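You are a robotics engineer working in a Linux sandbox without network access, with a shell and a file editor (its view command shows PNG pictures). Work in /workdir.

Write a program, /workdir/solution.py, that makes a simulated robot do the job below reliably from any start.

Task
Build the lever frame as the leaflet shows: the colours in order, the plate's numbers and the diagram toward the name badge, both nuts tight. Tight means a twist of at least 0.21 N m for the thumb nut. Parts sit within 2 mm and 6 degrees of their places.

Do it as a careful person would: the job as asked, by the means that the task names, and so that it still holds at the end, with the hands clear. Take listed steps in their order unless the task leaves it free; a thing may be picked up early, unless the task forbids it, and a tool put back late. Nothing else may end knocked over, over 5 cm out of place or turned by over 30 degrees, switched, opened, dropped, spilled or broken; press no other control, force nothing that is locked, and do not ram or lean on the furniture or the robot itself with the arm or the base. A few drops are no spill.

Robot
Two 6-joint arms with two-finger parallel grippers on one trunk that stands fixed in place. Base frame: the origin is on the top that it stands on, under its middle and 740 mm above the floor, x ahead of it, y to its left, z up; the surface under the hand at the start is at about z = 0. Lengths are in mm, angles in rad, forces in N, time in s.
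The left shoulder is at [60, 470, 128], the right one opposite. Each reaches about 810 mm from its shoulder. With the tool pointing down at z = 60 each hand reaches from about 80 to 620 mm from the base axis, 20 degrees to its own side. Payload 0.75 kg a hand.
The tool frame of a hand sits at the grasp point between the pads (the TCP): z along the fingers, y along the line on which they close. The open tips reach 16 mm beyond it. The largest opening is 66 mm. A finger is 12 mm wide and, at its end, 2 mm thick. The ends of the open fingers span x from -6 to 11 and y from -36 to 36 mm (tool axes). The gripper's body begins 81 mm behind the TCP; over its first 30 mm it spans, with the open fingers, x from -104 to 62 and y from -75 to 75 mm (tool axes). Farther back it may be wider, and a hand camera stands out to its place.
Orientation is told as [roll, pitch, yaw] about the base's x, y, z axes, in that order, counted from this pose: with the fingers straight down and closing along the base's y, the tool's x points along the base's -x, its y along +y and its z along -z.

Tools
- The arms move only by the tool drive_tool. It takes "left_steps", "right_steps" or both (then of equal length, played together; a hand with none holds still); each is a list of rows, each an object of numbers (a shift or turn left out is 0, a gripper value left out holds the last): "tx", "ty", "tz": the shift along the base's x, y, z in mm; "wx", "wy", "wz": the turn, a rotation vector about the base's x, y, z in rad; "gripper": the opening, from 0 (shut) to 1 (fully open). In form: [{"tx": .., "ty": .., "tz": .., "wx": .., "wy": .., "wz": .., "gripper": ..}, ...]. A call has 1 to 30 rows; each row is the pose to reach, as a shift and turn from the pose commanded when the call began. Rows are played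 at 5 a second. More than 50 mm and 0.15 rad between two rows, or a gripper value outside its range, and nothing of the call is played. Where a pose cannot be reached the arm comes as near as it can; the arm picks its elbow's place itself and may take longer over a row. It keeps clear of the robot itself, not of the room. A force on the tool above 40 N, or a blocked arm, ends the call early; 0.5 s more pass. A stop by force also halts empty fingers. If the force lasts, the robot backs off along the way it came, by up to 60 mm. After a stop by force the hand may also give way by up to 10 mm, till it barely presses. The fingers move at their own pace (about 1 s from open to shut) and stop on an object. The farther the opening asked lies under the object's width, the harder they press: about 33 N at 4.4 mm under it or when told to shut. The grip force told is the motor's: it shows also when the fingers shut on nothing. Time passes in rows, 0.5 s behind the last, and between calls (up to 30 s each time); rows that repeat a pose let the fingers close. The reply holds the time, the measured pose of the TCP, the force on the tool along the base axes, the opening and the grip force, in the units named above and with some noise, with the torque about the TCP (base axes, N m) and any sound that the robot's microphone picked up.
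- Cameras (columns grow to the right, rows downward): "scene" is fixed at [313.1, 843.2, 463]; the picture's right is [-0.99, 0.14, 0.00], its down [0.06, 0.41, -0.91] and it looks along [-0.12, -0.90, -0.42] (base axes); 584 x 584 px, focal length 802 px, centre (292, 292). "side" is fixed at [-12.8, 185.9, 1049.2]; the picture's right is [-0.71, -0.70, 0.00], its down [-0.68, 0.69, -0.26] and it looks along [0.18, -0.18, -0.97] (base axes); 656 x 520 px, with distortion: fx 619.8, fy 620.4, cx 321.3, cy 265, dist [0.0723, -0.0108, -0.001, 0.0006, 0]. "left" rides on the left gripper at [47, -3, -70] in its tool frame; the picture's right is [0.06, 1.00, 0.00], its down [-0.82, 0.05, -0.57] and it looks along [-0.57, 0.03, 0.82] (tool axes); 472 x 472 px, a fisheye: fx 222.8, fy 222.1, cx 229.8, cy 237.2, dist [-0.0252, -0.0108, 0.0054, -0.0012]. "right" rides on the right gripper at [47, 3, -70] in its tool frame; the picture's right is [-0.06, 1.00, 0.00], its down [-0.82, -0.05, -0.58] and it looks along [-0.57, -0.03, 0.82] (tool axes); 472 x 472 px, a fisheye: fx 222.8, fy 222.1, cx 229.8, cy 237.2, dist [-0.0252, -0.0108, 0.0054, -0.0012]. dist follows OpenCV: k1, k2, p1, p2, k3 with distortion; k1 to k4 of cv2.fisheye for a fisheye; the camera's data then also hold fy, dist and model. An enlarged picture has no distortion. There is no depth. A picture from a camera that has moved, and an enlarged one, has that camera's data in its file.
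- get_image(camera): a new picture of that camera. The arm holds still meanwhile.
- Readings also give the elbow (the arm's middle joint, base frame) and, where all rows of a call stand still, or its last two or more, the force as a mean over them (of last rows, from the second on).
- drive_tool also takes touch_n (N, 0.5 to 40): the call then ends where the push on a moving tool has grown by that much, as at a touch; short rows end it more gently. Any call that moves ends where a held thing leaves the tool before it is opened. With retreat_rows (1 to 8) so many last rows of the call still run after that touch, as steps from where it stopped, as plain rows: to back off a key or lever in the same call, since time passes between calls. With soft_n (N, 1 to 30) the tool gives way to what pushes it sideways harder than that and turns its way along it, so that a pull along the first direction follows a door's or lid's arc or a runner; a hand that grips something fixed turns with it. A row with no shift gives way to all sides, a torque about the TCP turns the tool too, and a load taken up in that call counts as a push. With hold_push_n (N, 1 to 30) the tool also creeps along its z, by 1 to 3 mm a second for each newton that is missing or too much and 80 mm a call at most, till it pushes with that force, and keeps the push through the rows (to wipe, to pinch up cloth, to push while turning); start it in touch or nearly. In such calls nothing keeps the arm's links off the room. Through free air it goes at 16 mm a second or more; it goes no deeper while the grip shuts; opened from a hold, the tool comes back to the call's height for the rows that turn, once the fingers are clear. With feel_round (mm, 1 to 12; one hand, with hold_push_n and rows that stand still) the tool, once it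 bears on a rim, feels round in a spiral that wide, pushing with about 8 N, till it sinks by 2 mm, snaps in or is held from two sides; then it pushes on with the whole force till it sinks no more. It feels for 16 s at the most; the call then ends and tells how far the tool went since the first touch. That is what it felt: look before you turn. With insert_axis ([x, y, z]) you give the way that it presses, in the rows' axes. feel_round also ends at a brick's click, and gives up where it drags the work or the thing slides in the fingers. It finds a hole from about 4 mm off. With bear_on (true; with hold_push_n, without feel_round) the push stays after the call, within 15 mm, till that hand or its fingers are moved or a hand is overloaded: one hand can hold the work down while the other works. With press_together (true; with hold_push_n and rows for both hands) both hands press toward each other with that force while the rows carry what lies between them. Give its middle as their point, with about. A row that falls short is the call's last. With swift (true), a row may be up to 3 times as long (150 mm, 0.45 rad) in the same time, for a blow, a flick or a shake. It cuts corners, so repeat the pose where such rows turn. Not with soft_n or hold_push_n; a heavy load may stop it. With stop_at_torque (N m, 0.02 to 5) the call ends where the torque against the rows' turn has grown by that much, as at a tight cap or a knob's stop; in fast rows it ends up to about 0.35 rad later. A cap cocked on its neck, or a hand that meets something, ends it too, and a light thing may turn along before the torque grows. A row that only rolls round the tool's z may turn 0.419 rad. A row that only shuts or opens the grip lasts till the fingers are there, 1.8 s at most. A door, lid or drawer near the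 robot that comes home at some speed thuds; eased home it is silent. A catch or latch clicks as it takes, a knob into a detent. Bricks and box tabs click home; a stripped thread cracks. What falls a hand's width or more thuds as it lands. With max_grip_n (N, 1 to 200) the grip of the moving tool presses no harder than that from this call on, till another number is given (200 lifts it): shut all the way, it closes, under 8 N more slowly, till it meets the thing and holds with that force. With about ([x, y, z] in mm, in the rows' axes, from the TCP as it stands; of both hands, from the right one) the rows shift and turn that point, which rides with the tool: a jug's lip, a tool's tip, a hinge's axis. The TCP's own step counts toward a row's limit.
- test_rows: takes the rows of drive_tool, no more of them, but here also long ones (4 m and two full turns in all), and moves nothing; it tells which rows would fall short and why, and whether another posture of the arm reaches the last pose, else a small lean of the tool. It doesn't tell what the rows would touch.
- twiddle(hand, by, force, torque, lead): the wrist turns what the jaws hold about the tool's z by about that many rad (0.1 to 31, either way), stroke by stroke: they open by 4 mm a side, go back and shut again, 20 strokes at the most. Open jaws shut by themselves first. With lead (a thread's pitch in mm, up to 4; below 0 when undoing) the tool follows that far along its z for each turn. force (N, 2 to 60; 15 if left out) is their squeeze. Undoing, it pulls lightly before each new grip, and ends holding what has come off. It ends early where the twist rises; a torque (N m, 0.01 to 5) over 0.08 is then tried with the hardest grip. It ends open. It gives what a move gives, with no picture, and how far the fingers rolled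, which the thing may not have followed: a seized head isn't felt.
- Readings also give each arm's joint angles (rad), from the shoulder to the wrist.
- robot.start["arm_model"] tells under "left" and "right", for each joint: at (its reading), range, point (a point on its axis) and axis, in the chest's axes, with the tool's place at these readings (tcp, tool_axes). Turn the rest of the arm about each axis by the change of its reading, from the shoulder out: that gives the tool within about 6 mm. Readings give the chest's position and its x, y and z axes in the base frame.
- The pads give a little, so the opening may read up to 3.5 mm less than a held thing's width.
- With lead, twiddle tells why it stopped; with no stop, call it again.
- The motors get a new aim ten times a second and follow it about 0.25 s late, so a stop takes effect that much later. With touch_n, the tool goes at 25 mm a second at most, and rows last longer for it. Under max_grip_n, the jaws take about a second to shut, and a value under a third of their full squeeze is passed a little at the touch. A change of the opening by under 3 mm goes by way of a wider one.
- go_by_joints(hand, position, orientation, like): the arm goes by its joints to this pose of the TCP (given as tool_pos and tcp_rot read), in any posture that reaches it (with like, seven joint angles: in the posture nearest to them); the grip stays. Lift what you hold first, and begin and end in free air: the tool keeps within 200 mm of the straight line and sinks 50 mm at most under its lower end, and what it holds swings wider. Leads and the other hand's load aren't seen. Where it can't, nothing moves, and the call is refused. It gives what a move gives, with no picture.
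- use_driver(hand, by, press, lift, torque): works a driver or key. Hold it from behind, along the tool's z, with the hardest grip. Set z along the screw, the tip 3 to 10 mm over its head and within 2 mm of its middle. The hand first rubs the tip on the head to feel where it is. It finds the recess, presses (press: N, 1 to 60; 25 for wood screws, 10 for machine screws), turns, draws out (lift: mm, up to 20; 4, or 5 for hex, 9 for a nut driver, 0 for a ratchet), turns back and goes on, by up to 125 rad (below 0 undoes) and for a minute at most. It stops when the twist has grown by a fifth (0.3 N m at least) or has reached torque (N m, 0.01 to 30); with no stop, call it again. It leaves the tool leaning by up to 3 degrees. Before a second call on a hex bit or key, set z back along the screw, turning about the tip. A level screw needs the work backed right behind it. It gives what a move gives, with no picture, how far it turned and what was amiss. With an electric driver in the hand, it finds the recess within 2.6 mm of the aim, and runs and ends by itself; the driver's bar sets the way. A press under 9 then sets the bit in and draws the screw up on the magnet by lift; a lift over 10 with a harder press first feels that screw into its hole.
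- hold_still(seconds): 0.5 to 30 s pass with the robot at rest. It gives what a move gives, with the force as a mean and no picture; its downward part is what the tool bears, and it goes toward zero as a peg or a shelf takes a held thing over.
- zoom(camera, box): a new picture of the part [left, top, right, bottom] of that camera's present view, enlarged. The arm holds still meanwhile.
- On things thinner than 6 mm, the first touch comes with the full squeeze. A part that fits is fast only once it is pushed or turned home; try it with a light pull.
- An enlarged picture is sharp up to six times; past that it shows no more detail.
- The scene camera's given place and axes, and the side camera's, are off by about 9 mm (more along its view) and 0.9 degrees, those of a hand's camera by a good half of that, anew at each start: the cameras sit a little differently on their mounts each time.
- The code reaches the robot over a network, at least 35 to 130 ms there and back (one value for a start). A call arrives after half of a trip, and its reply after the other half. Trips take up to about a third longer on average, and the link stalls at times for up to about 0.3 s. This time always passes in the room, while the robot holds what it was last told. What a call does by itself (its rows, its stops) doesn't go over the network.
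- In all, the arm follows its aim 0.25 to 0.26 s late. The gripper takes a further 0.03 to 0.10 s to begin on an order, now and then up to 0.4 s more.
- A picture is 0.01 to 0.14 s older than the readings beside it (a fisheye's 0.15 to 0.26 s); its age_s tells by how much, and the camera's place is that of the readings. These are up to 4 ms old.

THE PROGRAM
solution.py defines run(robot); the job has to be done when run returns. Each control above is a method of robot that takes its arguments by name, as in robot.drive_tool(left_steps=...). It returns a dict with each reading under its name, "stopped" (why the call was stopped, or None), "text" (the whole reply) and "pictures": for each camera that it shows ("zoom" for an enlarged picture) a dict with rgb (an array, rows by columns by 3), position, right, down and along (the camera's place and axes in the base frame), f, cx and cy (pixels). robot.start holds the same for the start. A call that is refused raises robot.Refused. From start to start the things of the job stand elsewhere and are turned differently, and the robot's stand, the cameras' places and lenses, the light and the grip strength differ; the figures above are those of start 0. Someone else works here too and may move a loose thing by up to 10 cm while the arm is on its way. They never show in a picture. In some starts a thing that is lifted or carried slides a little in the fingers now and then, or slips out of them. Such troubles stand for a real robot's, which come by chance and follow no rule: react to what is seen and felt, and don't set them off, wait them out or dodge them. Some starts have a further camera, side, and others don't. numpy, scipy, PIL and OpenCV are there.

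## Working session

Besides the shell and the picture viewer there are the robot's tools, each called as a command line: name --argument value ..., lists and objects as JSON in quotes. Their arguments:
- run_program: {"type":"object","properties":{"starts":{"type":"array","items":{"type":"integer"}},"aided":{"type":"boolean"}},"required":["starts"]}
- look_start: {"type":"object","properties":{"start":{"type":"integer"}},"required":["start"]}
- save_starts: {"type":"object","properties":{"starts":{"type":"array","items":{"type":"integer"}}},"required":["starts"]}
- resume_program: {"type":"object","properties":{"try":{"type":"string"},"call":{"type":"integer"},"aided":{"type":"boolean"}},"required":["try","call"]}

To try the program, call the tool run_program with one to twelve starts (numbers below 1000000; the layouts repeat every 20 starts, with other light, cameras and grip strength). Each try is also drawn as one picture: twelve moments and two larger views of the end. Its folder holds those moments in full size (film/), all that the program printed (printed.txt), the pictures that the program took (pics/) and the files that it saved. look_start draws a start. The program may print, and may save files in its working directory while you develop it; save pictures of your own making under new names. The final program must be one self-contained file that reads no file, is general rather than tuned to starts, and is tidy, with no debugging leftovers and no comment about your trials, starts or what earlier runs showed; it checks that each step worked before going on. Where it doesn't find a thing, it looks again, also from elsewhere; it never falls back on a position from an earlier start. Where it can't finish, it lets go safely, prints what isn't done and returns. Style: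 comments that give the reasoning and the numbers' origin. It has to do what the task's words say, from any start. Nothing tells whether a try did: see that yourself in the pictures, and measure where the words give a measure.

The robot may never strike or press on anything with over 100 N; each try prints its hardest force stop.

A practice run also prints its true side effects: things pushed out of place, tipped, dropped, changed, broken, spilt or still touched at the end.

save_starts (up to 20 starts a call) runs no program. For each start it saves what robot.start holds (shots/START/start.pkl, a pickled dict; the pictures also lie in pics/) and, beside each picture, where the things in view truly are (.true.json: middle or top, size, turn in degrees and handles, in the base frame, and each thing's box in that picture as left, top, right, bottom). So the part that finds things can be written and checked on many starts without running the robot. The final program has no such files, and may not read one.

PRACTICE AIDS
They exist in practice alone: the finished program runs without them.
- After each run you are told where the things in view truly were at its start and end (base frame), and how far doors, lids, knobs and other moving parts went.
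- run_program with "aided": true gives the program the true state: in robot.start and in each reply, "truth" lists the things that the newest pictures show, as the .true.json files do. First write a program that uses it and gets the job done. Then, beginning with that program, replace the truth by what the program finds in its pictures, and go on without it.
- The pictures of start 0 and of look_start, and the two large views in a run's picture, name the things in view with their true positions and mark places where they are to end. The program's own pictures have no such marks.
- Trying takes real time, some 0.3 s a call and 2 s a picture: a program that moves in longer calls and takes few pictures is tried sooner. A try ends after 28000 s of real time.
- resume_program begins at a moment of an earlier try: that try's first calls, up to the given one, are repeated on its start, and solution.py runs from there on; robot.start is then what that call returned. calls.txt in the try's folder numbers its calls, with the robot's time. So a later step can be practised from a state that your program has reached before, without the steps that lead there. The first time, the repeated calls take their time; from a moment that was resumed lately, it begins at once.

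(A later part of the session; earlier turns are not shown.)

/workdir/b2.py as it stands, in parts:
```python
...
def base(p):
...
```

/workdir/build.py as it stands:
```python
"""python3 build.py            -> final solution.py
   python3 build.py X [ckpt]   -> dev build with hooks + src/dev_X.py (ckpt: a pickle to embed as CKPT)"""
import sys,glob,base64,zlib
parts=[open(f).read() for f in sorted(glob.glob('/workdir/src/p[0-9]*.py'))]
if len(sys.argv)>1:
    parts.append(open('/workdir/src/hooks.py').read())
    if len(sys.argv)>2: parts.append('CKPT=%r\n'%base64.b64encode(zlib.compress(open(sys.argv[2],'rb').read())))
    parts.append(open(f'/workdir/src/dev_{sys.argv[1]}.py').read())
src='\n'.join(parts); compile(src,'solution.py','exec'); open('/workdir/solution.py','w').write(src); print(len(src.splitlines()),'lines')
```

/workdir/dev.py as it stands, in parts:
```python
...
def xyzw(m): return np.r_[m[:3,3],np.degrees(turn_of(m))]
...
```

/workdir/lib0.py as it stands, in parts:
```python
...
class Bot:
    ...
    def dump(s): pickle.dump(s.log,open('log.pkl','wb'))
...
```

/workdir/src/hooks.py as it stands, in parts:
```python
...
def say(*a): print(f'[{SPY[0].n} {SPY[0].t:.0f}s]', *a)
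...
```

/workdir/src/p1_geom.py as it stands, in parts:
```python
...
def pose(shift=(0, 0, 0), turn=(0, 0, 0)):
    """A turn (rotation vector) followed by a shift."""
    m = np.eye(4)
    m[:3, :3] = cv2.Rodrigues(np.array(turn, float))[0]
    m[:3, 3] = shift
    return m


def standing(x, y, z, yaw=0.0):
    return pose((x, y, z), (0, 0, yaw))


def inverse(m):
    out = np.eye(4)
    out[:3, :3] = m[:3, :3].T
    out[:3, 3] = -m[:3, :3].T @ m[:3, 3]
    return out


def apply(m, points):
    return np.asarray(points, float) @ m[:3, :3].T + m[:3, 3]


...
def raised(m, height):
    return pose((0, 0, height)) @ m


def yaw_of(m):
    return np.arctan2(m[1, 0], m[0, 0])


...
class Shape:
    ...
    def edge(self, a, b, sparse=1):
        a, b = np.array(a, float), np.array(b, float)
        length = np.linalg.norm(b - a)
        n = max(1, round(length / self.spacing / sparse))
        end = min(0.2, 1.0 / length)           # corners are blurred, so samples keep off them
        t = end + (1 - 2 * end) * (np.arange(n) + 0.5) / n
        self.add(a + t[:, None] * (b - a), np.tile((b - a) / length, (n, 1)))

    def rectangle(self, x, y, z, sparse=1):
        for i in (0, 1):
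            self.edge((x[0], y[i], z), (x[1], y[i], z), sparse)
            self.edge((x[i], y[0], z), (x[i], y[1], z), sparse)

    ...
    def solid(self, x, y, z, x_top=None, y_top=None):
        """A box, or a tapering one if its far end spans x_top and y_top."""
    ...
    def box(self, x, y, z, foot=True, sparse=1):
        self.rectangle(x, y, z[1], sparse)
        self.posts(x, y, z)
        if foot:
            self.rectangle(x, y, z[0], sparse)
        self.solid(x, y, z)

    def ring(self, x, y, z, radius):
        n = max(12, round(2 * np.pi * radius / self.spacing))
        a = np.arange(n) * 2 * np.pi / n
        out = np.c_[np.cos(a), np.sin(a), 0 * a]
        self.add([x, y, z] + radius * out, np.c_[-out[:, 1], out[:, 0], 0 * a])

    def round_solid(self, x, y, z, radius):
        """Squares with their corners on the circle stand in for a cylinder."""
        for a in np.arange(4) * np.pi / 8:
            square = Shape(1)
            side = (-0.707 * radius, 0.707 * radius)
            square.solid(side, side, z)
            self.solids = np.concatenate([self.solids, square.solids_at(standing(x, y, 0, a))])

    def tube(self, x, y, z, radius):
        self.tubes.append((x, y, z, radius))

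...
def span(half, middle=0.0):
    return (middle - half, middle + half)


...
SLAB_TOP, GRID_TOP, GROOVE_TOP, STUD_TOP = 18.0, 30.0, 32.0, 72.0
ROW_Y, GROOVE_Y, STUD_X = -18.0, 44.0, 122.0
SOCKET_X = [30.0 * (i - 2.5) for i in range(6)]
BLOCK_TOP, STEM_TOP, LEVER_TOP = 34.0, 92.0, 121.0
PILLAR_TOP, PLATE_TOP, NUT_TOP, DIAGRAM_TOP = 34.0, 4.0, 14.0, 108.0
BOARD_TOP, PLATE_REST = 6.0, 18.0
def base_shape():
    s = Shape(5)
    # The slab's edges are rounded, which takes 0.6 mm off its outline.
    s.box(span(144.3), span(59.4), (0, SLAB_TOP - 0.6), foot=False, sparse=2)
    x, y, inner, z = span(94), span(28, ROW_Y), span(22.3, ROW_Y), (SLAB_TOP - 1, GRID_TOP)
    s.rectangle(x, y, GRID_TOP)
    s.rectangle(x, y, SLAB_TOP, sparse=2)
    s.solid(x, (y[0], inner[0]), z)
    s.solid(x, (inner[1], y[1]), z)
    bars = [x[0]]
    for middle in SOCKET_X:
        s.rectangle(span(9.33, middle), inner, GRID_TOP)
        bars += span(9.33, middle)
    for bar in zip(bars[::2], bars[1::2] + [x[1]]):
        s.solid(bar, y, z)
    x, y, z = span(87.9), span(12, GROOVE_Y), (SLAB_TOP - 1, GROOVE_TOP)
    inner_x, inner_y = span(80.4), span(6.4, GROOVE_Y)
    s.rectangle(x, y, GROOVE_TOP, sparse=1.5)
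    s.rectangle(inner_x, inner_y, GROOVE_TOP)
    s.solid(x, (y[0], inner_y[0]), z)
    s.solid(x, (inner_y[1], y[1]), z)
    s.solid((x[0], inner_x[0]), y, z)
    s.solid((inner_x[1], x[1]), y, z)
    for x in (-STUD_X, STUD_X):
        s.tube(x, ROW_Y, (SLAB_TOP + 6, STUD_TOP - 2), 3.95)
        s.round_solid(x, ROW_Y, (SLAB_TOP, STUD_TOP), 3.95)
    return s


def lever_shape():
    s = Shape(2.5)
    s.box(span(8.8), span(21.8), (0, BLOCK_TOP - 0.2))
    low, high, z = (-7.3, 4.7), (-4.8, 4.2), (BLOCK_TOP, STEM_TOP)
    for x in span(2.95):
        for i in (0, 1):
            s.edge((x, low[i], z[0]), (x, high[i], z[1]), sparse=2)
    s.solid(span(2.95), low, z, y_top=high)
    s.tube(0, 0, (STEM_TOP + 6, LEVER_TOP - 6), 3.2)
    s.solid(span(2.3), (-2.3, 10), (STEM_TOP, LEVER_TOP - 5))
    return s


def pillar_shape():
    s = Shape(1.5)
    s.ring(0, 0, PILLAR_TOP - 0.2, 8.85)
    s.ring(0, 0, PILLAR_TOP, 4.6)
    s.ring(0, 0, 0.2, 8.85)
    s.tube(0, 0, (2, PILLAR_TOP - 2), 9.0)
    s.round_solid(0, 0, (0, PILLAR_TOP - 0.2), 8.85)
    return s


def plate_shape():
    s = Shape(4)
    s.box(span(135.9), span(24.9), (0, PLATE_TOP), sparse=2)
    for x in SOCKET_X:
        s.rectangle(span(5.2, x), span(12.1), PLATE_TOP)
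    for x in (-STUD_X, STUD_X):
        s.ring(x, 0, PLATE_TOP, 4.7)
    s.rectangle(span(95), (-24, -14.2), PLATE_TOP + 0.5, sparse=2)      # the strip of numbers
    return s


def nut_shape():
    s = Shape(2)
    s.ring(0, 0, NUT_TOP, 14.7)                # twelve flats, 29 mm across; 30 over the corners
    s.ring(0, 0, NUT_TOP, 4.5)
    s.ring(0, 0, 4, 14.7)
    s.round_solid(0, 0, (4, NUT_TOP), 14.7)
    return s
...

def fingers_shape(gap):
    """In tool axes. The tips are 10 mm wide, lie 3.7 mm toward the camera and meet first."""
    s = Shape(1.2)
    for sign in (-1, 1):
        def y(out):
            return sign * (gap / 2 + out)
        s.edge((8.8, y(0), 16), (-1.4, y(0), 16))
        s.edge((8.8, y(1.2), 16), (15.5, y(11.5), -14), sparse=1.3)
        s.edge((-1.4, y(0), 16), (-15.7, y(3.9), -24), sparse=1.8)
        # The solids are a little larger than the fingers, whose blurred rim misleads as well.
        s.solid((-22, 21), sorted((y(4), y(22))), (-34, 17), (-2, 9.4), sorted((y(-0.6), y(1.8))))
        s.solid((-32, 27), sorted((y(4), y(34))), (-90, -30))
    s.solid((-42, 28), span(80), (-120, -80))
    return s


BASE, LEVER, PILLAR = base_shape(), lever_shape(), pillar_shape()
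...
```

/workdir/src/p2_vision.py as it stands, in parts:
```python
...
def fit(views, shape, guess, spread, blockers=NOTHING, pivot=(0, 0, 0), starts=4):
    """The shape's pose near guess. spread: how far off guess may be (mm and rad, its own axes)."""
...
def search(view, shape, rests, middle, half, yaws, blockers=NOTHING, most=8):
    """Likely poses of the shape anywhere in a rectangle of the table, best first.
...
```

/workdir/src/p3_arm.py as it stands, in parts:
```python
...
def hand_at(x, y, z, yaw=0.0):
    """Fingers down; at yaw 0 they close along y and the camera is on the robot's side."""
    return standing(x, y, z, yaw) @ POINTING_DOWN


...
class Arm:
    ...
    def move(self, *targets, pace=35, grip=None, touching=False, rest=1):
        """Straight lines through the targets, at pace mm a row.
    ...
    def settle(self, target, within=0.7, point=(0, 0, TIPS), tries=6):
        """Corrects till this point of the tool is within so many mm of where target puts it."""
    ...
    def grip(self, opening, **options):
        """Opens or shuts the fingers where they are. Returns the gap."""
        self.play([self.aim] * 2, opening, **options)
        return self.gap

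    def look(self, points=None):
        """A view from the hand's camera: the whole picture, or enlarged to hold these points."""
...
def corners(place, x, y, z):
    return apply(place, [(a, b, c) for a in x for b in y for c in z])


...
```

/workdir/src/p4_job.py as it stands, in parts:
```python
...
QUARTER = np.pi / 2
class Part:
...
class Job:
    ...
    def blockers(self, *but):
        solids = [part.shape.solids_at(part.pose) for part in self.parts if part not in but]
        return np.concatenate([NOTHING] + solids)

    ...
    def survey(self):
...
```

View /workdir/v/a.png

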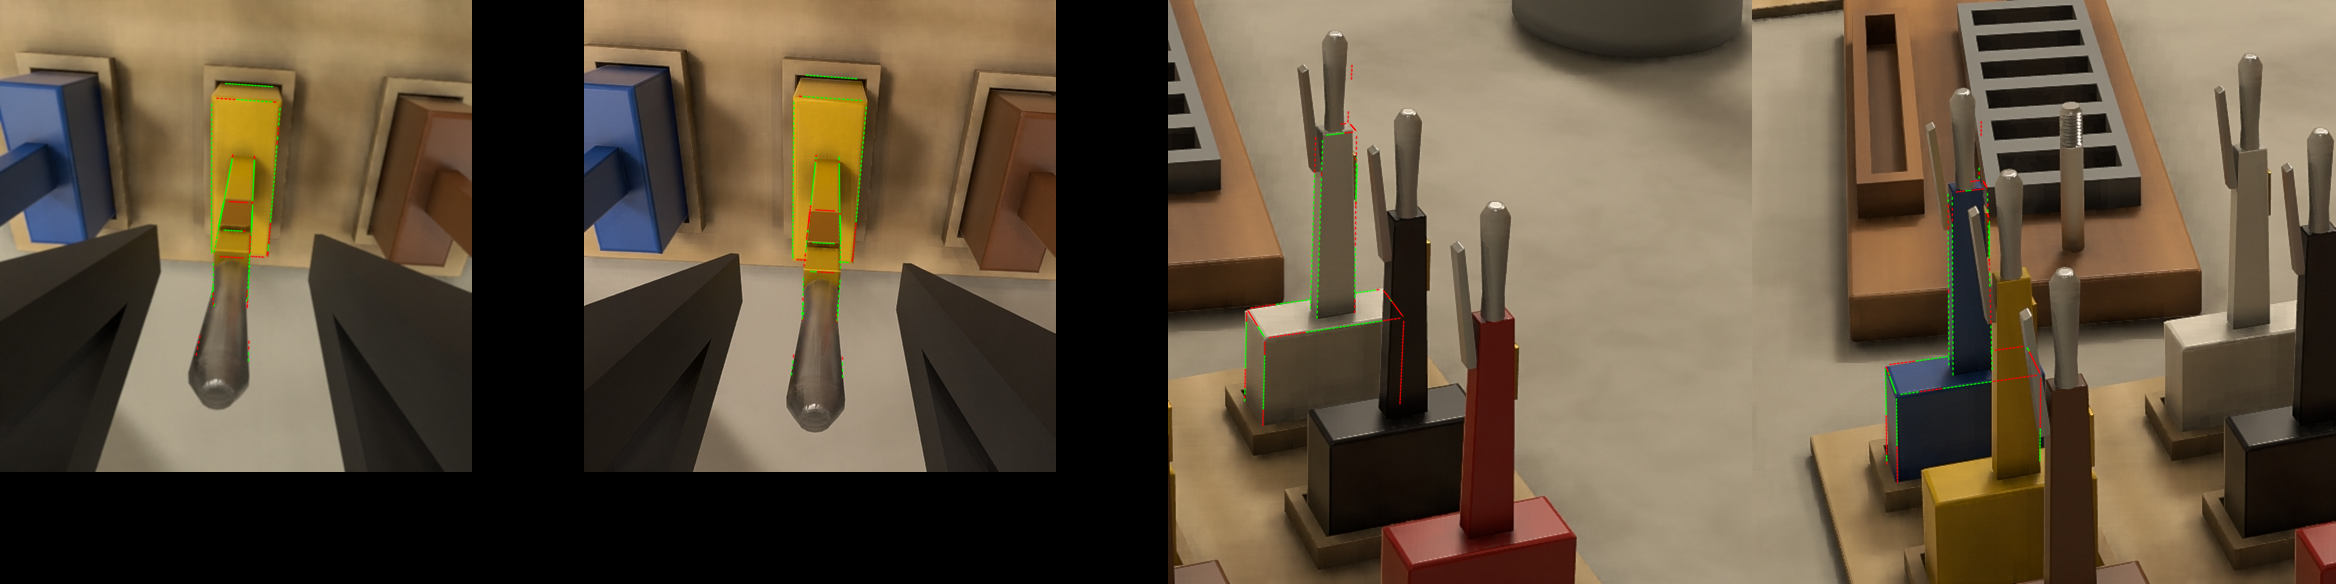

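```bash
cd /workdir && python3 - <<'E'
s=open('src/p1_geom.py').read()
a=s.index('def lever_shape'); b=s.index('def fingers_shape')
s=s[:a]+'''def lever_shape():
    s = Shape(2)
    s.box(span(8.85), span(21.8), (0.2, BLOCK_TOP))
    low, high, z = (-8.0, 4.0), (-5.2, 4.0), (BLOCK_TOP, STEM_TOP)
    for x in span(2.95):
        for i in (0, 1):
            s.edge((x, low[i], z[0]), (x, high[i], z[1]), sparse=2)
    s.solid(span(2.95), low, z, y_top=high)
    s.tube(0, 0, (STEM_TOP + 6, LEVER_TOP - 6), 3.1)
    s.solid(span(2.3), (-2.3, 10), (STEM_TOP, LEVER_TOP - 5))
    return s


def pillar_shape():
    s = Shape(1.5)
    s.ring(0, 0, PILLAR_TOP - 0.3, 8.9)
    s.ring(0, 0, PILLAR_TOP - 0.3, 4.65)
    s.ring(0, 0, 0.3, 8.95)
    s.tube(0, 0, (2, PILLAR_TOP - 2), 8.95)
    s.round_solid(0, 0, (0.3, PILLAR_TOP - 0.3), 8.9)
    return s


def plate_shape():
    s = Shape(4)
    s.box(span(135.85), span(24.8), (0, PLATE_TOP), sparse=2)
    for x in SOCKET_X:
        s.rectangle(span(5.15, x), span(11.95), PLATE_TOP)
    for x in (-STUD_X, STUD_X):
        s.ring(x, 0, PLATE_TOP, 4.75)
    s.rectangle(span(95), (-24, -14), PLATE_TOP + 0.5, sparse=2)        # the strip of numbers
    return s


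def nut_shape():
    """Twelve flats, 29 mm across, two of them facing along y; under them is a narrow collar."""
    s = Shape(2)
    for a in (np.arange(12) + 0.5) * np.pi / 6:
        for z in (4.5, NUT_TOP - 0.3):
            s.edge(*[(15 * np.cos(b), 15 * np.sin(b), z) for b in (a, a + np.pi / 6)])
    s.ring(0, 0, NUT_TOP - 0.3, 4.35)
    s.round_solid(0, 0, (4.5, NUT_TOP - 0.3), 14.5)
    return s


def diagram_shape():
    """A thin panel on a thicker foot, with a light card on its face."""
    s = Shape(5)
    s.box(span(79.2), span(2.45), (16, DIAGRAM_TOP), foot=False)
    s.box(span(79.9), span(5.9), (0, 16), sparse=2)
    for x in span(75):
        s.edge((x, -2.5, 18.6), (x, -2.5, 104))
    for z in (18.6, 104):
        s.edge((-75, -2.5, z), (75, -2.5, z))
    return s


'''+s[b:]
s=s.replace("span(144.3), span(59.4), (0, SLAB_TOP - 0.6)","span(144.4), span(59.5), (0, SLAB_TOP - 0.4)").replace("takes 0.6 mm off","takes 0.5 mm off")
s=s.replace("PILLAR_TOP, PLATE_TOP, NUT_TOP, DIAGRAM_TOP = 34.0, 4.0, 14.0, 108.0","PILLAR_TOP, PLATE_TOP, NUT_TOP, DIAGRAM_TOP = 34.0, 4.0, 14.0, 108.0")
open('src/p1_geom.py','w').write(s)
E
cat > src/dev_lever.py <<'E'
def experiment(robot):
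    job = Job(robot); job.survey(); a = job.left
    v = a.look()
    c = search(v, LEVER, [standing(0, 0, 6)], np.array([265, 325]), (125, 125), np.radians(np.arange(-130, -49, 10)), most=16)
    F = sorted([fit([v], LEVER, p, [2, 2, 1, .005, .005, .08], starts=2) for p in c], key=lambda f: -f.support); L = []
    for f in F:
        if f.support > .6 and all(np.linalg.norm((f.pose - g.pose)[:2, 3]) > 35 for g in L): L.append(Part('l', LEVER, f.pose))
    job.parts += L
    mid = np.mean([l.pose[:3, 3] for l in L], 0)
    lever = min(L, key=lambda l: np.linalg.norm(l.pose[:3, 3] - mid - [43, -56, 0])); tags = {}
    grasp = hand_at(0, 3.3, 97, QUARTER)
    for T in (pose((0, 0, 60), (0, .6, 0)) @ hand_at(0, 0, 90, np.pi), pose((30, 0, 60), (0, .8, 0)) @ hand_at(0, 0, 70, np.pi + .5), pose((0, 0, 55)) @ grasp):
        a.move(pose((0, 0, 25)) @ lever.pose @ T, lever.pose @ T, rest=2, grip=66 if len(tags) < 2 else 30)
        v = a.look(corners(lever.pose, span(25), span(30), (0, 121))); tags[robot.n] = 'lever'
    f = fit([v], LEVER, lever.pose, [2, 2, .5, .003, .003, .03], job.blockers(lever))
    lever.pose = standing(*f.pose[:2, 3], 6, yaw_of(f.pose)); places = dict(lever=lever.pose)
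    a.move(lever.pose @ grasp, pace=20); a.settle(lever.pose @ grasp, 1.0); a.look(corners(lever.pose, span(25), span(30), (0, 100))); tags[robot.n] = 'lever'
    pickle.dump((places, tags), open('places.pkl', 'wb'))
    say('gap', a.grip(0), a.reply['left_grasp_force'])
    held = inverse(a.tool) @ lever.pose
    a.move(raised(a.tool, 15), pace=8); a.move(raised(a.tool, 30)); k = 2
    seat = lambda: job.base.pose @ pose((SOCKET_X[k], ROW_Y, SLAB_TOP))
    LEAN = np.radians([3, -4.5, 0])
    at = lambda dx, dy, dz, lean=1: seat() @ pose((dx - 9.3, dy - 22.3, 12 + dz), lean * LEAN) @ pose((9, 22, 0)) @ inverse(held)
    def measure(keep=True):
        nonlocal held
        v = a.look(corners(seat(), (-45, 45), (-45, 60), (0, 40)))
        f = fit([v], LEVER, a.tool @ held, [.5, 1., .7, .03, .007, .015], pivot=(0, 0, 84)); lever.pose = f.pose; slid = xyzw(inverse(held) @ inverse(a.tool) @ f.pose); held = inverse(a.tool) @ f.pose
        b = fit([v], BASE, job.base.pose, [1.5, 1.5, 1, .003, .003, .006], job.blockers(job.base), pivot=(SOCKET_X[0], ROW_Y, GRID_TOP)); job.base.pose = b.pose
        return np.round(xyzw(inverse(seat()) @ lever.pose), 1), round(f.support, 2), 'slid', np.round(slid[[1, 2, 3]], 1)
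    a.move(raised(at(2, 2, 50), 0)); a.move(at(2, 2, 8), pace=15); measure(); rng = np.random.default_rng(1)
    for i in range(12):
        ex, ey, ez = rng.uniform(-1, 1, 3) * (i > 1)
        a.move(at(2 + ex, 2 + ey, 3 + ez), pace=5); a.settle(at(2 + ex, 2 + ey, 3 + ez), 0.8, apply(held, (-9, -22, 0)), 4); m = measure(); c = apply(inverse(seat()) @ lever.pose, (-9, -22, 0)) - [-9.3, -22.3, 12]
        a.move(*[at(x + ex, y + ey, z + ez, l) for x, y, z, l in ((2, 2, -2.5, 1), (-2, -2, -5, 1), (-1.5, -1.5, -9, .5), (.3, .3, -12, 0))], touching=True, pace=1.5)
        say(np.round(c, 1), '->', *measure(), a.reply['left_ft_force'])
        a.move(at(.3, .3, 8, 0), touching=True, pace=5); a.move(at(2, 2, 8)); measure()
E
python3 build.py lever
```

```text
889 lines
```

run_program --starts '[10,11]' --aided true

```text
start 10: the program ran to its end; ended at 176 s after 125 calls; force stops 0; side effects: lev blue is still touched; picture: runs/012_start10/film.png
truly, at the start (base frame, mm): lever frame base middle [276.0, 55.0, 36.0], turned -92.0 degrees; yellow signal lever middle [308.0, 321.0, 67.0], turned -97.0 degrees; red signal lever middle [230.0, 387.0, 67.0], turned -97.0 degrees; blue signal lever middle [301.0, 265.0, 67.0], turned -97.0 degrees; black signal lever middle [223.0, 332.0, 67.0], turned -97.0 degrees; brown signal lever middle [315.0, 376.0, 67.0], turned -97.0 degrees; white signal lever middle [216.0, 276.0, 67.0], turned -97.0 degrees; slotted plate middle [286.0, -278.0, 21.0], turned -91.0 degrees; spacer pillar middle [208.0, -162.0, 23.0], turned -91.0 degrees; spacer pillar middle [207.0, -212.0, 23.0], turned -91.0 degrees; track diagram middle [376.0, -279.0, 60.0], turned -91.0 degrees; thumb nut middle [209.0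, -317.0, 13.0], turned 89.0 degrees; thumb nut middle [208.0, -382.0, 13.0], turned 89.0 degrees; lever frame leaflet middle [506.0, 54.0, 133.0], turned -91.0 degrees; fittings board middle [291.0, -278.0, 10.0], turned -91.0 degrees; lever board middle [265.0, 326.0, 7.0], turned -97.0 degrees
truly, at the end (base frame, mm): lever frame base middle [276.0, 51.0, 36.0], turned -92.0 degrees; yellow signal lever middle [308.0, 321.0, 67.0], turned -97.0 degrees; red signal lever middle [230.0, 387.0, 67.0], turned -97.0 degrees; blue signal lever middle [258.0, 69.0, 99.0], turned -92.0 degrees; black signal lever middle [223.0, 332.0, 67.0], turned -97.0 degrees; brown signal lever middle [315.0, 376.0, 67.0], turned -97.0 degrees; white signal lever middle [216.0, 276.0, 67.0], turned -97.0 degrees; slotted plate middle [286.0, -278.0, 21.0], turned -91.0 degrees; spacer pillar middle [208.0, -162.0, 23.0], turned -91.0 degrees; spacer pillar middle [207.0, -212.0, 23.0], turned -91.0 degrees; track diagram middle [376.0, -279.0, 60.0], turned -91.0 degrees; thumb nut middle [209.0, -317.0, 13.0], turned 89.0 degrees; thumb nut middle [208.0, -382.0, 13.0], turned 89.0 degrees; fittings board middle [291.0, -278.0, 10.0], turned -91.0 degrees; lever frame leaflet middle [506.0, 54.0, 133.0], turned -91.0 degrees; lever board middle [265.0, 326.0, 7.0], turned -97.0 degrees
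[36 61s] gap 4.7 32.7
[45 73s] [3.  2.  2.9] -> [ 0.4  0.7  0.8  0.3  0.4 -0. ] 0.92 slid [ 0.6 -0.1  0.2] [-2.8, 4.1, 1.5]
[52 83s] [2.8 2.4 1.9] -> [0.4 0.8 0.9 0.5 0.1 0. ] 0.92 slid [ 0.7 -0.2  0.3] [-2.3, 3.0, -1.6]
[59 92s] [2.2 1.8 3.3] -> [ 0.3  0.7  0.8  0.1  0.3 -0. ] 0.91 slid [ 0.2 -0.1 -0.1] [-2.2, 4.7, -0.8]
[66 101s] [1.5 2.2 2.5] -> [ 1.5  3.3 11.5  2.  -0.4  0.4] 0.89 slid [ 2.1 -0.2  1.3] [-4.9, 5.9, 12.3]
[73 110s] [2.  3.4 0.8] -> [ 0.4  0.6  0.8  0.8 -0.2  0. ] 0.92 slid [ 0.4 -0.2  0.7] [-2.0, 4.5, -1.8]
[80 119s] [2.6 1.3 3.1] -> [ 0.4  0.7  1.2  1.  -0.2  0. ] 0.92 slid [ 0.5 -0.   0.8] [-2.3, 3.7, -1.5]
[87 128s] [1.5 1.5 3.9] -> [ 0.4  0.7  1.8  1.4 -0.2  0. ] 0.92 slid [ 1.1 -0.1  1.1] [-2.1, 3.6, -0.6]
[94 137s] [2.9 1.6 3.8] -> [ 0.4  0.6  1.2  1.  -0.2  0. ] 0.92 slid [ 0.6 -0.6  0.8] [-2.2, 3.7, -1.4]
[101 146s] [2.9 3.  3.2] -> [ 3.7  0.7 13.1 -0.3 -0.8  1. ] 0.87 slid [-1.5  0.4 -0.9] [-4.7, 6.2, 14.8]
[108 155s] [2.2 1.9 4.2] -> [ 0.4  0.6  1.9  0.9 -0.5  0. ] 0.92 slid [ 0.7 -0.2  0.8] [-2.9, 4.4, -1.6]
[115 164s] [2.5 0.5 3.4] -> [ 0.4  0.7  1.2  1.1 -0.2  0. ] 0.92 slid [ 0.5 -0.1  0.8] [-2.7, 4.8, -1.1]
[122 174s] [3.2 2.4 4.4] -> [0.3 0.6 0.9 0.7 0.2 0. ] 0.92 slid [ 0.4 -0.6  0.7] [-2.8, 4.4, -0.8]
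calls 125 time 176.3 real 247

start 11: the program ran to its end; ended at 207 s after 151 calls; force stops 0; side effects: lev blue is still touched; picture: runs/012_start11/film.png
truly, at the start (base frame, mm): lever frame base middle [300.0, 46.0, 36.0], turned -89.0 degrees; yellow signal lever middle [323.0, 330.0, 67.0], turned -90.0 degrees; red signal lever middle [237.0, 386.0, 67.0], turned -90.0 degrees; blue signal lever middle [323.0, 274.0, 67.0], turned -90.0 degrees; black signal lever middle [237.0, 330.0, 67.0], turned -90.0 degrees; brown signal lever middle [323.0, 386.0, 67.0], turned -90.0 degrees; white signal lever middle [237.0, 274.0, 67.0], turned -90.0 degrees; slotted plate middle [289.0, -284.0, 21.0], turned -91.0 degrees; spacer pillar middle [210.0, -168.0, 23.0], turned -91.0 degrees; spacer pillar middle [209.0, -218.0, 23.0], turned -91.0 degrees; track diagram middle [379.0, -285.0, 60.0], turned -91.0 degrees; thumb nut middle [211.0, -323.0, 13.0], turned 89.0 degrees; thumb nut middle [211.0, -388.0, 13.0], turned 89.0 degrees; lever frame leaflet middle [507.0, 49.0, 133.0], turned -91.0 degrees; fittings board middle [294.0, -284.0, 10.0], turned -91.0 degrees; lever board middle [280.0, 330.0, 7.0], turned -90.0 degrees
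truly, at the end (base frame, mm): lever frame base middle [300.0, 46.0, 36.0], turned -89.0 degrees; yellow signal lever middle [323.0, 330.0, 67.0], turned -90.0 degrees; red signal lever middle [237.0, 386.0, 67.0], turned -90.0 degrees; blue signal lever middle [279.0, 63.0, 101.0], turned -89.0 degrees; black signal lever middle [237.0, 330.0, 67.0], turned -90.0 degrees; brown signal lever middle [323.0, 386.0, 67.0], turned -90.0 degrees; white signal lever middle [237.0, 274.0, 67.0], turned -90.0 degrees; slotted plate middle [289.0, -284.0, 21.0], turned -91.0 degrees; spacer pillar middle [210.0, -168.0, 23.0], turned -91.0 degrees; spacer pillar middle [209.0, -218.0, 23.0], turned -91.0 degrees; track diagram middle [379.0, -285.0, 60.0], turned -91.0 degrees; thumb nut middle [211.0, -323.0, 13.0], turned 89.0 degrees; thumb nut middle [211.0, -388.0, 13.0], turned 89.0 degrees; lever frame leaflet middle [507.0, 49.0, 133.0], turned -91.0 degrees; fittings board middle [294.0, -284.0, 10.0], turned -91.0 degrees; lever board middle [280.0, 330.0, 7.0], turned -90.0 degrees
[39 65s] gap 5.3 21.1
[49 79s] [2.5 1.2 3.8] -> [0.4 1.2 0.1 1.2 0.1 0.1] 0.91 slid [ 1.  -0.5  1.4] [-2.1, 4.7, 0.0]
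[60 92s] [1.6 1.8 2.5] -> [ 0.3  1.   0.3  1.2 -0.8  0.1] 0.92 slid [ 1.8 -0.1  1.3] [-2.6, 3.9, 0.6]
[69 104s] [3.  2.4 4.1] -> [ 0.3  1.   0.3  0.6  0.3 -0.1] 0.92 slid [ 1.1 -0.9  0.6] [-3.1, 4.5, 0.4]
[76 113s] [1.1 2.3 3.7] -> [ 0.4  1.   0.3  0.6 -0.6 -0.1] 0.92 slid [ 0.9 -0.1  0.4] [-2.1, 3.3, -1.2]
[86 126s] [2.2 3.2 1.6] -> [ 0.4  0.9  0.2  0.6 -1.  -0.1] 0.92 slid [ 1.4 -0.4  0.7] [-2.6, 2.1, -0.6]
[97 139s] [1.6 0.9 2.1] -> [ 0.3  1.1  0.4  1.5 -0.8 -0.1] 0.91 slid [ 1.8 -0.2  1.4] [-2.8, 4.3, -0.6]
[104 148s] [0.9 1.2 2.6] -> [-0.   0.8  1.4  0.6 -0.9  0.1] 0.92 slid [ 1.3 -0.2  0.5] [-2.0, 3.5, -1.3]
[111 157s] [1.8 1.8 4.4] -> [ 0.2  0.8  1.6  0.2 -0.4  0.3] 0.91 slid [0.5 0.2 0.1] [-3.6, 4.0, -0.3]
[119 167s] [3.1 2.5 3.5] -> [ 0.4  0.8  1.5  0.9 -0.   0. ] 0.93 slid [ 0.5 -1.   0.7] [-3.3, 4.3, -1.0]
[130 181s] [0.9 0.7 1. ] -> [ 0.4  0.6  3.2  0.8 -0.4  0.1] 0.91 slid [ 0.5 -0.3  0.6] [-3.0, 3.5, -1.7]
[138 191s] [2.1 0.3 4.7] -> [ 0.4  0.9  0.4  0.4 -0.   0.1] 0.92 slid [ 0.8 -0.7  0.3] [-3.3, 4.6, 0.4]
[148 204s] [2.9 2.8 3.5] -> [ 0.3  0.8  0.5 -0.1  0.2 -0. ] 0.91 slid [ 0.6 -1.1  0.1] [-3.0, 4.1, -1.7]
calls 151 time 206.8 real 299
```

```bash
cd /workdir && ls && cat build.py && cat src/p1_geom.py
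```

```text
b1.py
b2.py
b3.py
base_fit.pkl
build.py
bundle.py
dev.py
fitbase.py
fitbase2.py
fitfing.py
fitkin.py
fitlever.py
lib0.py
mont.py
obs0.5.pkl
obs0.pkl
pics
poses_v.pkl
runs
shots
solution.py
src
start0
starts.txt
t1.py
t2.py
t3.py
t4.py
t5.py
t6.py
t7.py
t8.py
t9.py
v
vis0.py
"""python3 build.py            -> final solution.py
   python3 build.py X [ckpt]   -> dev build with hooks + src/dev_X.py (ckpt: a pickle to embed as CKPT)"""
import sys,glob,base64,zlib
parts=[open(f).read() for f in sorted(glob.glob('/workdir/src/p[0-9]*.py'))]
if len(sys.argv)>1:
    parts.append(open('/workdir/src/hooks.py').read())
    if len(sys.argv)>2: parts.append('CKPT=%r\n'%base64.b64encode(zlib.compress(open(sys.argv[2],'rb').read())))
    parts.append(open(f'/workdir/src/dev_{sys.argv[1]}.py').read())
src='\n'.join(parts); compile(src,'solution.py','exec'); open('/workdir/solution.py','w').write(src); print(len(src.splitlines()),'lines')
import cv2
import numpy as np
from scipy.optimize import least_squares

# ----------------------------------------------------------------------------------------------
# Poses (4 x 4 matrices, mm)
# ----------------------------------------------------------------------------------------------


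def unit(v):
    return v / np.linalg.norm(v, axis=-1, keepdims=True)


def pose(shift=(0, 0, 0), turn=(0, 0, 0)):
    """A turn (rotation vector) followed by a shift."""
    m = np.eye(4)
    m[:3, :3] = cv2.Rodrigues(np.array(turn, float))[0]
    m[:3, 3] = shift
    return m


def standing(x, y, z, yaw=0.0):
    return pose((x, y, z), (0, 0, yaw))


def inverse(m):
    out = np.eye(4)
    out[:3, :3] = m[:3, :3].T
    out[:3, 3] = -m[:3, :3].T @ m[:3, 3]
    return out


def apply(m, points):
    return np.asarray(points, float) @ m[:3, :3].T + m[:3, 3]


def turn_of(m):
    r = m[:3, :3]
    axis = np.array([r[2, 1] - r[1, 2], r[0, 2] - r[2, 0], r[1, 0] - r[0, 1]]) / 2
    sine, cosine = np.linalg.norm(axis), (np.trace(r) - 1) / 2
    if cosine < -0.99:
        return cv2.Rodrigues(np.ascontiguousarray(r))[0].ravel()
    return axis * np.arctan2(sine, cosine) / sine if sine > 1e-12 else axis


def difference(a, b):
    """The shift and the turn, in outer axes, that lead from pose b to pose a."""
    return np.r_[a[:3, 3] - b[:3, 3], turn_of(a @ inverse(b))]


def moved(m, step):
    """The inverse of difference: pose m shifted, and turned about its own origin."""
    out = pose(turn=step[3:]) @ m
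    out[:3, 3] = m[:3, 3] + step[:3]
    return out


def raised(m, height):
    return pose((0, 0, height)) @ m


def yaw_of(m):
    return np.arctan2(m[1, 0], m[0, 0])


def tilt_of(m):
    return np.arccos(np.clip(m[2, 2], -1, 1))


def wrap(angle, period=2 * np.pi):
    return (angle + period / 2) % period - period / 2


def from_axes(x, y, z, origin):
    u, _, v = np.linalg.svd(np.array([x, y, z], float).T)
    m = pose(origin)
    m[:3, :3] = u @ v
    return m


# ----------------------------------------------------------------------------------------------
# Shapes: the edges that a camera sees of a thing, and the solids that hide what lies behind it
# ----------------------------------------------------------------------------------------------

class Shape:
    def __init__(self, spacing):
        self.spacing = spacing                 # mm between two samples on an edge
        self.points = np.zeros((0, 3))
        self.tangents = np.zeros((0, 3))
        self.tubes = []                        # round bodies, whose outline depends on the view
        self.solids = np.zeros((0, 6, 4))      # six planes each; inside, n . p + d < 0

    def add(self, points, tangents):
        self.points = np.vstack([self.points, points])
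        self.tangents = np.vstack([self.tangents, tangents])

    def edge(self, a, b, sparse=1):
        a, b = np.array(a, float), np.array(b, float)
        length = np.linalg.norm(b - a)
        n = max(1, round(length / self.spacing / sparse))
        end = min(0.2, 1.0 / length)           # corners are blurred, so samples keep off them
        t = end + (1 - 2 * end) * (np.arange(n) + 0.5) / n
        self.add(a + t[:, None] * (b - a), np.tile((b - a) / length, (n, 1)))

    def rectangle(self, x, y, z, sparse=1):
        for i in (0, 1):
            self.edge((x[0], y[i], z), (x[1], y[i], z), sparse)
            self.edge((x[i], y[0], z), (x[i], y[1], z), sparse)

    def posts(self, x, y, z):
        for a in x:
            for b in y:
                self.edge((a, b, z[0]), (a, b, z[1]))

    def solid(self, x, y, z, x_top=None, y_top=None):
        """A box, or a tapering one if its far end spans x_top and y_top."""
        planes = [(0, 0, -1, z[0]), (0, 0, 1, -z[1])]
        for axis, low, high in ((0, x, x_top or x), (1, y, y_top or y)):
            for i, sign in ((0, -1), (1, 1)):
                slope = (high[i] - low[i]) / (z[1] - z[0])
                plane = np.array([0, 0, -slope, slope * z[0] - low[i]])
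                plane[axis] = 1
                planes.append(sign * plane / np.hypot(1, slope))
        self.solids = np.concatenate([self.solids, [planes]])

    def box(self, x, y, z, foot=True, sparse=1):
        self.rectangle(x, y, z[1], sparse)
        self.posts(x, y, z)
        if foot:
            self.rectangle(x, y, z[0], sparse)
        self.solid(x, y, z)

    def ring(self, x, y, z, radius):
        n = max(12, round(2 * np.pi * radius / self.spacing))
        a = np.arange(n) * 2 * np.pi / n
        out = np.c_[np.cos(a), np.sin(a), 0 * a]
        self.add([x, y, z] + radius * out, np.c_[-out[:, 1], out[:, 0], 0 * a])

    def round_solid(self, x, y, z, radius):
        """Squares with their corners on the circle stand in for a cylinder."""
        for a in np.arange(4) * np.pi / 8:
            square = Shape(1)
            side = (-0.707 * radius, 0.707 * radius)
            square.solid(side, side, z)
            self.solids = np.concatenate([self.solids, square.solids_at(standing(x, y, 0, a))])

    def tube(self, x, y, z, radius):
        self.tubes.append((x, y, z, radius))

    def solids_at(self, place):
        return self.solids @ inverse(place)

    def samples(self, eye):
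        """Points on the edges and the edges' directions, for an eye at this place."""
        points, tangents = [self.points], [self.tangents]
        for x, y, z, radius in self.tubes:
            away = max(np.hypot(eye[0] - x, eye[1] - y), 1e-6)
            if away < 1.3 * radius:
                away = np.nan                  # seen end-on, a tube has no sides
            n = max(2, round((z[1] - z[0]) / self.spacing))
            heights = z[0] + (z[1] - z[0]) * (np.arange(n) + 0.5) / n
            for sign in (-1, 1):
                a = np.arctan2(eye[1] - y, eye[0] - x) + sign * np.arccos(radius / away)
                spot = np.tile([x + radius * np.cos(a), y + radius * np.sin(a)], (n, 1))
                points.append(np.c_[spot, heights])
                tangents.append(np.tile([0.0, 0.0, 1.0], (n, 1)))
        return np.vstack(points), np.vstack(tangents)


def hidden(eye, points, solids):
    """Which points lie behind a solid. Solids shrink by 0.15 mm so as not to hide their own edges."""
    if not len(solids):
        return np.zeros(len(points), bool)
    start = (solids[..., :3] @ eye + solids[..., 3] + 0.15)[..., None]
    rate = solids[..., :3] @ (points - eye).T
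    t = -start / np.where(np.abs(rate) < 1e-9, 1e-9, rate)
    enters = np.where(rate < 0, t, 0).max(1)
    leaves = np.where(rate >= 0, t, 1).min(1)
    return (enters < leaves).any(0)


def span(half, middle=0.0):
    return (middle - half, middle + half)


# The kit, measured in enlarged pictures. Every part has its origin under its middle, x along the
# row of levers (from number 1 to number 6), y away from the name badge and z up.
SLAB_TOP, GRID_TOP, GROOVE_TOP, STUD_TOP = 18.0, 30.0, 32.0, 72.0
ROW_Y, GROOVE_Y, STUD_X = -18.0, 44.0, 122.0
SOCKET_X = [30.0 * (i - 2.5) for i in range(6)]
BLOCK_TOP, STEM_TOP, LEVER_TOP = 34.0, 92.0, 121.0
PILLAR_TOP, PLATE_TOP, NUT_TOP, DIAGRAM_TOP = 34.0, 4.0, 14.0, 108.0
BOARD_TOP, PLATE_REST = 6.0, 18.0


def base_shape():
    s = Shape(5)
    # The slab's edges are rounded, which takes 0.5 mm off its outline.
    s.box(span(144.4), span(59.5), (0, SLAB_TOP - 0.4), foot=False, sparse=2)
    x, y, inner, z = span(94), span(28, ROW_Y), span(22.3, ROW_Y), (SLAB_TOP - 1, GRID_TOP)
    s.rectangle(x, y, GRID_TOP)
    s.rectangle(x, y, SLAB_TOP, sparse=2)
    s.solid(x, (y[0], inner[0]), z)
    s.solid(x, (inner[1], y[1]), z)
    bars = [x[0]]
    for middle in SOCKET_X:
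        s.rectangle(span(9.33, middle), inner, GRID_TOP)
        bars += span(9.33, middle)
    for bar in zip(bars[::2], bars[1::2] + [x[1]]):
        s.solid(bar, y, z)
    x, y, z = span(87.9), span(12, GROOVE_Y), (SLAB_TOP - 1, GROOVE_TOP)
    inner_x, inner_y = span(80.4), span(6.4, GROOVE_Y)
    s.rectangle(x, y, GROOVE_TOP, sparse=1.5)
    s.rectangle(inner_x, inner_y, GROOVE_TOP)
    s.solid(x, (y[0], inner_y[0]), z)
    s.solid(x, (inner_y[1], y[1]), z)
    s.solid((x[0], inner_x[0]), y, z)
    s.solid((inner_x[1], x[1]), y, z)
    for x in (-STUD_X, STUD_X):
        s.tube(x, ROW_Y, (SLAB_TOP + 6, STUD_TOP - 2), 3.95)
        s.round_solid(x, ROW_Y, (SLAB_TOP, STUD_TOP), 3.95)
    return s


def lever_shape():
    s = Shape(2)
    s.box(span(8.85), span(21.8), (0.2, BLOCK_TOP))
    low, high, z = (-8.0, 4.0), (-5.2, 4.0), (BLOCK_TOP, STEM_TOP)
    for x in span(2.95):
        for i in (0, 1):
            s.edge((x, low[i], z[0]), (x, high[i], z[1]), sparse=2)
    s.solid(span(2.95), low, z, y_top=high)
    s.tube(0, 0, (STEM_TOP + 6, LEVER_TOP - 6), 3.1)
    s.solid(span(2.3), (-2.3, 10), (STEM_TOP, LEVER_TOP - 5))
    return s


def pillar_shape():
    s = Shape(1.5)
    s.ring(0, 0, PILLAR_TOP - 0.3, 8.9)
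    s.ring(0, 0, PILLAR_TOP - 0.3, 4.65)
    s.ring(0, 0, 0.3, 8.95)
    s.tube(0, 0, (2, PILLAR_TOP - 2), 8.95)
    s.round_solid(0, 0, (0.3, PILLAR_TOP - 0.3), 8.9)
    return s


def plate_shape():
    s = Shape(4)
    s.box(span(135.85), span(24.8), (0, PLATE_TOP), sparse=2)
    for x in SOCKET_X:
        s.rectangle(span(5.15, x), span(11.95), PLATE_TOP)
    for x in (-STUD_X, STUD_X):
        s.ring(x, 0, PLATE_TOP, 4.75)
    s.rectangle(span(95), (-24, -14), PLATE_TOP + 0.5, sparse=2)        # the strip of numbers
    return s


def nut_shape():
    """Twelve flats, 29 mm across, two of them facing along y; under them is a narrow collar."""
    s = Shape(2)
    for a in (np.arange(12) + 0.5) * np.pi / 6:
        for z in (4.5, NUT_TOP - 0.3):
            s.edge(*[(15 * np.cos(b), 15 * np.sin(b), z) for b in (a, a + np.pi / 6)])
    s.ring(0, 0, NUT_TOP - 0.3, 4.35)
    s.round_solid(0, 0, (4.5, NUT_TOP - 0.3), 14.5)
    return s


def diagram_shape():
    """A thin panel on a thicker foot, with a light card on its face."""
    s = Shape(5)
    s.box(span(79.2), span(2.45), (16, DIAGRAM_TOP), foot=False)
    s.box(span(79.9), span(5.9), (0, 16), sparse=2)
    for x in span(75):
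        s.edge((x, -2.5, 18.6), (x, -2.5, 104))
    for z in (18.6, 104):
        s.edge((-75, -2.5, z), (75, -2.5, z))
    return s


def fingers_shape(gap):
    """In tool axes. The tips are 10 mm wide, lie 3.7 mm toward the camera and meet first."""
    s = Shape(1.2)
    for sign in (-1, 1):
        def y(out):
            return sign * (gap / 2 + out)
        s.edge((8.8, y(0), 16), (-1.4, y(0), 16))
        s.edge((8.8, y(1.2), 16), (15.5, y(11.5), -14), sparse=1.3)
        s.edge((-1.4, y(0), 16), (-15.7, y(3.9), -24), sparse=1.8)
        # The solids are a little larger than the fingers, whose blurred rim misleads as well.
        s.solid((-22, 21), sorted((y(4), y(22))), (-34, 17), (-2, 9.4), sorted((y(-0.6), y(1.8))))
        s.solid((-32, 27), sorted((y(4), y(34))), (-90, -30))
    s.solid((-42, 28), span(80), (-120, -80))
    return s


BASE, LEVER, PILLAR = base_shape(), lever_shape(), pillar_shape()
PLATE, NUT, DIAGRAM = plate_shape(), nut_shape(), diagram_shape()
NOTHING = np.zeros((0, 6, 4))
```

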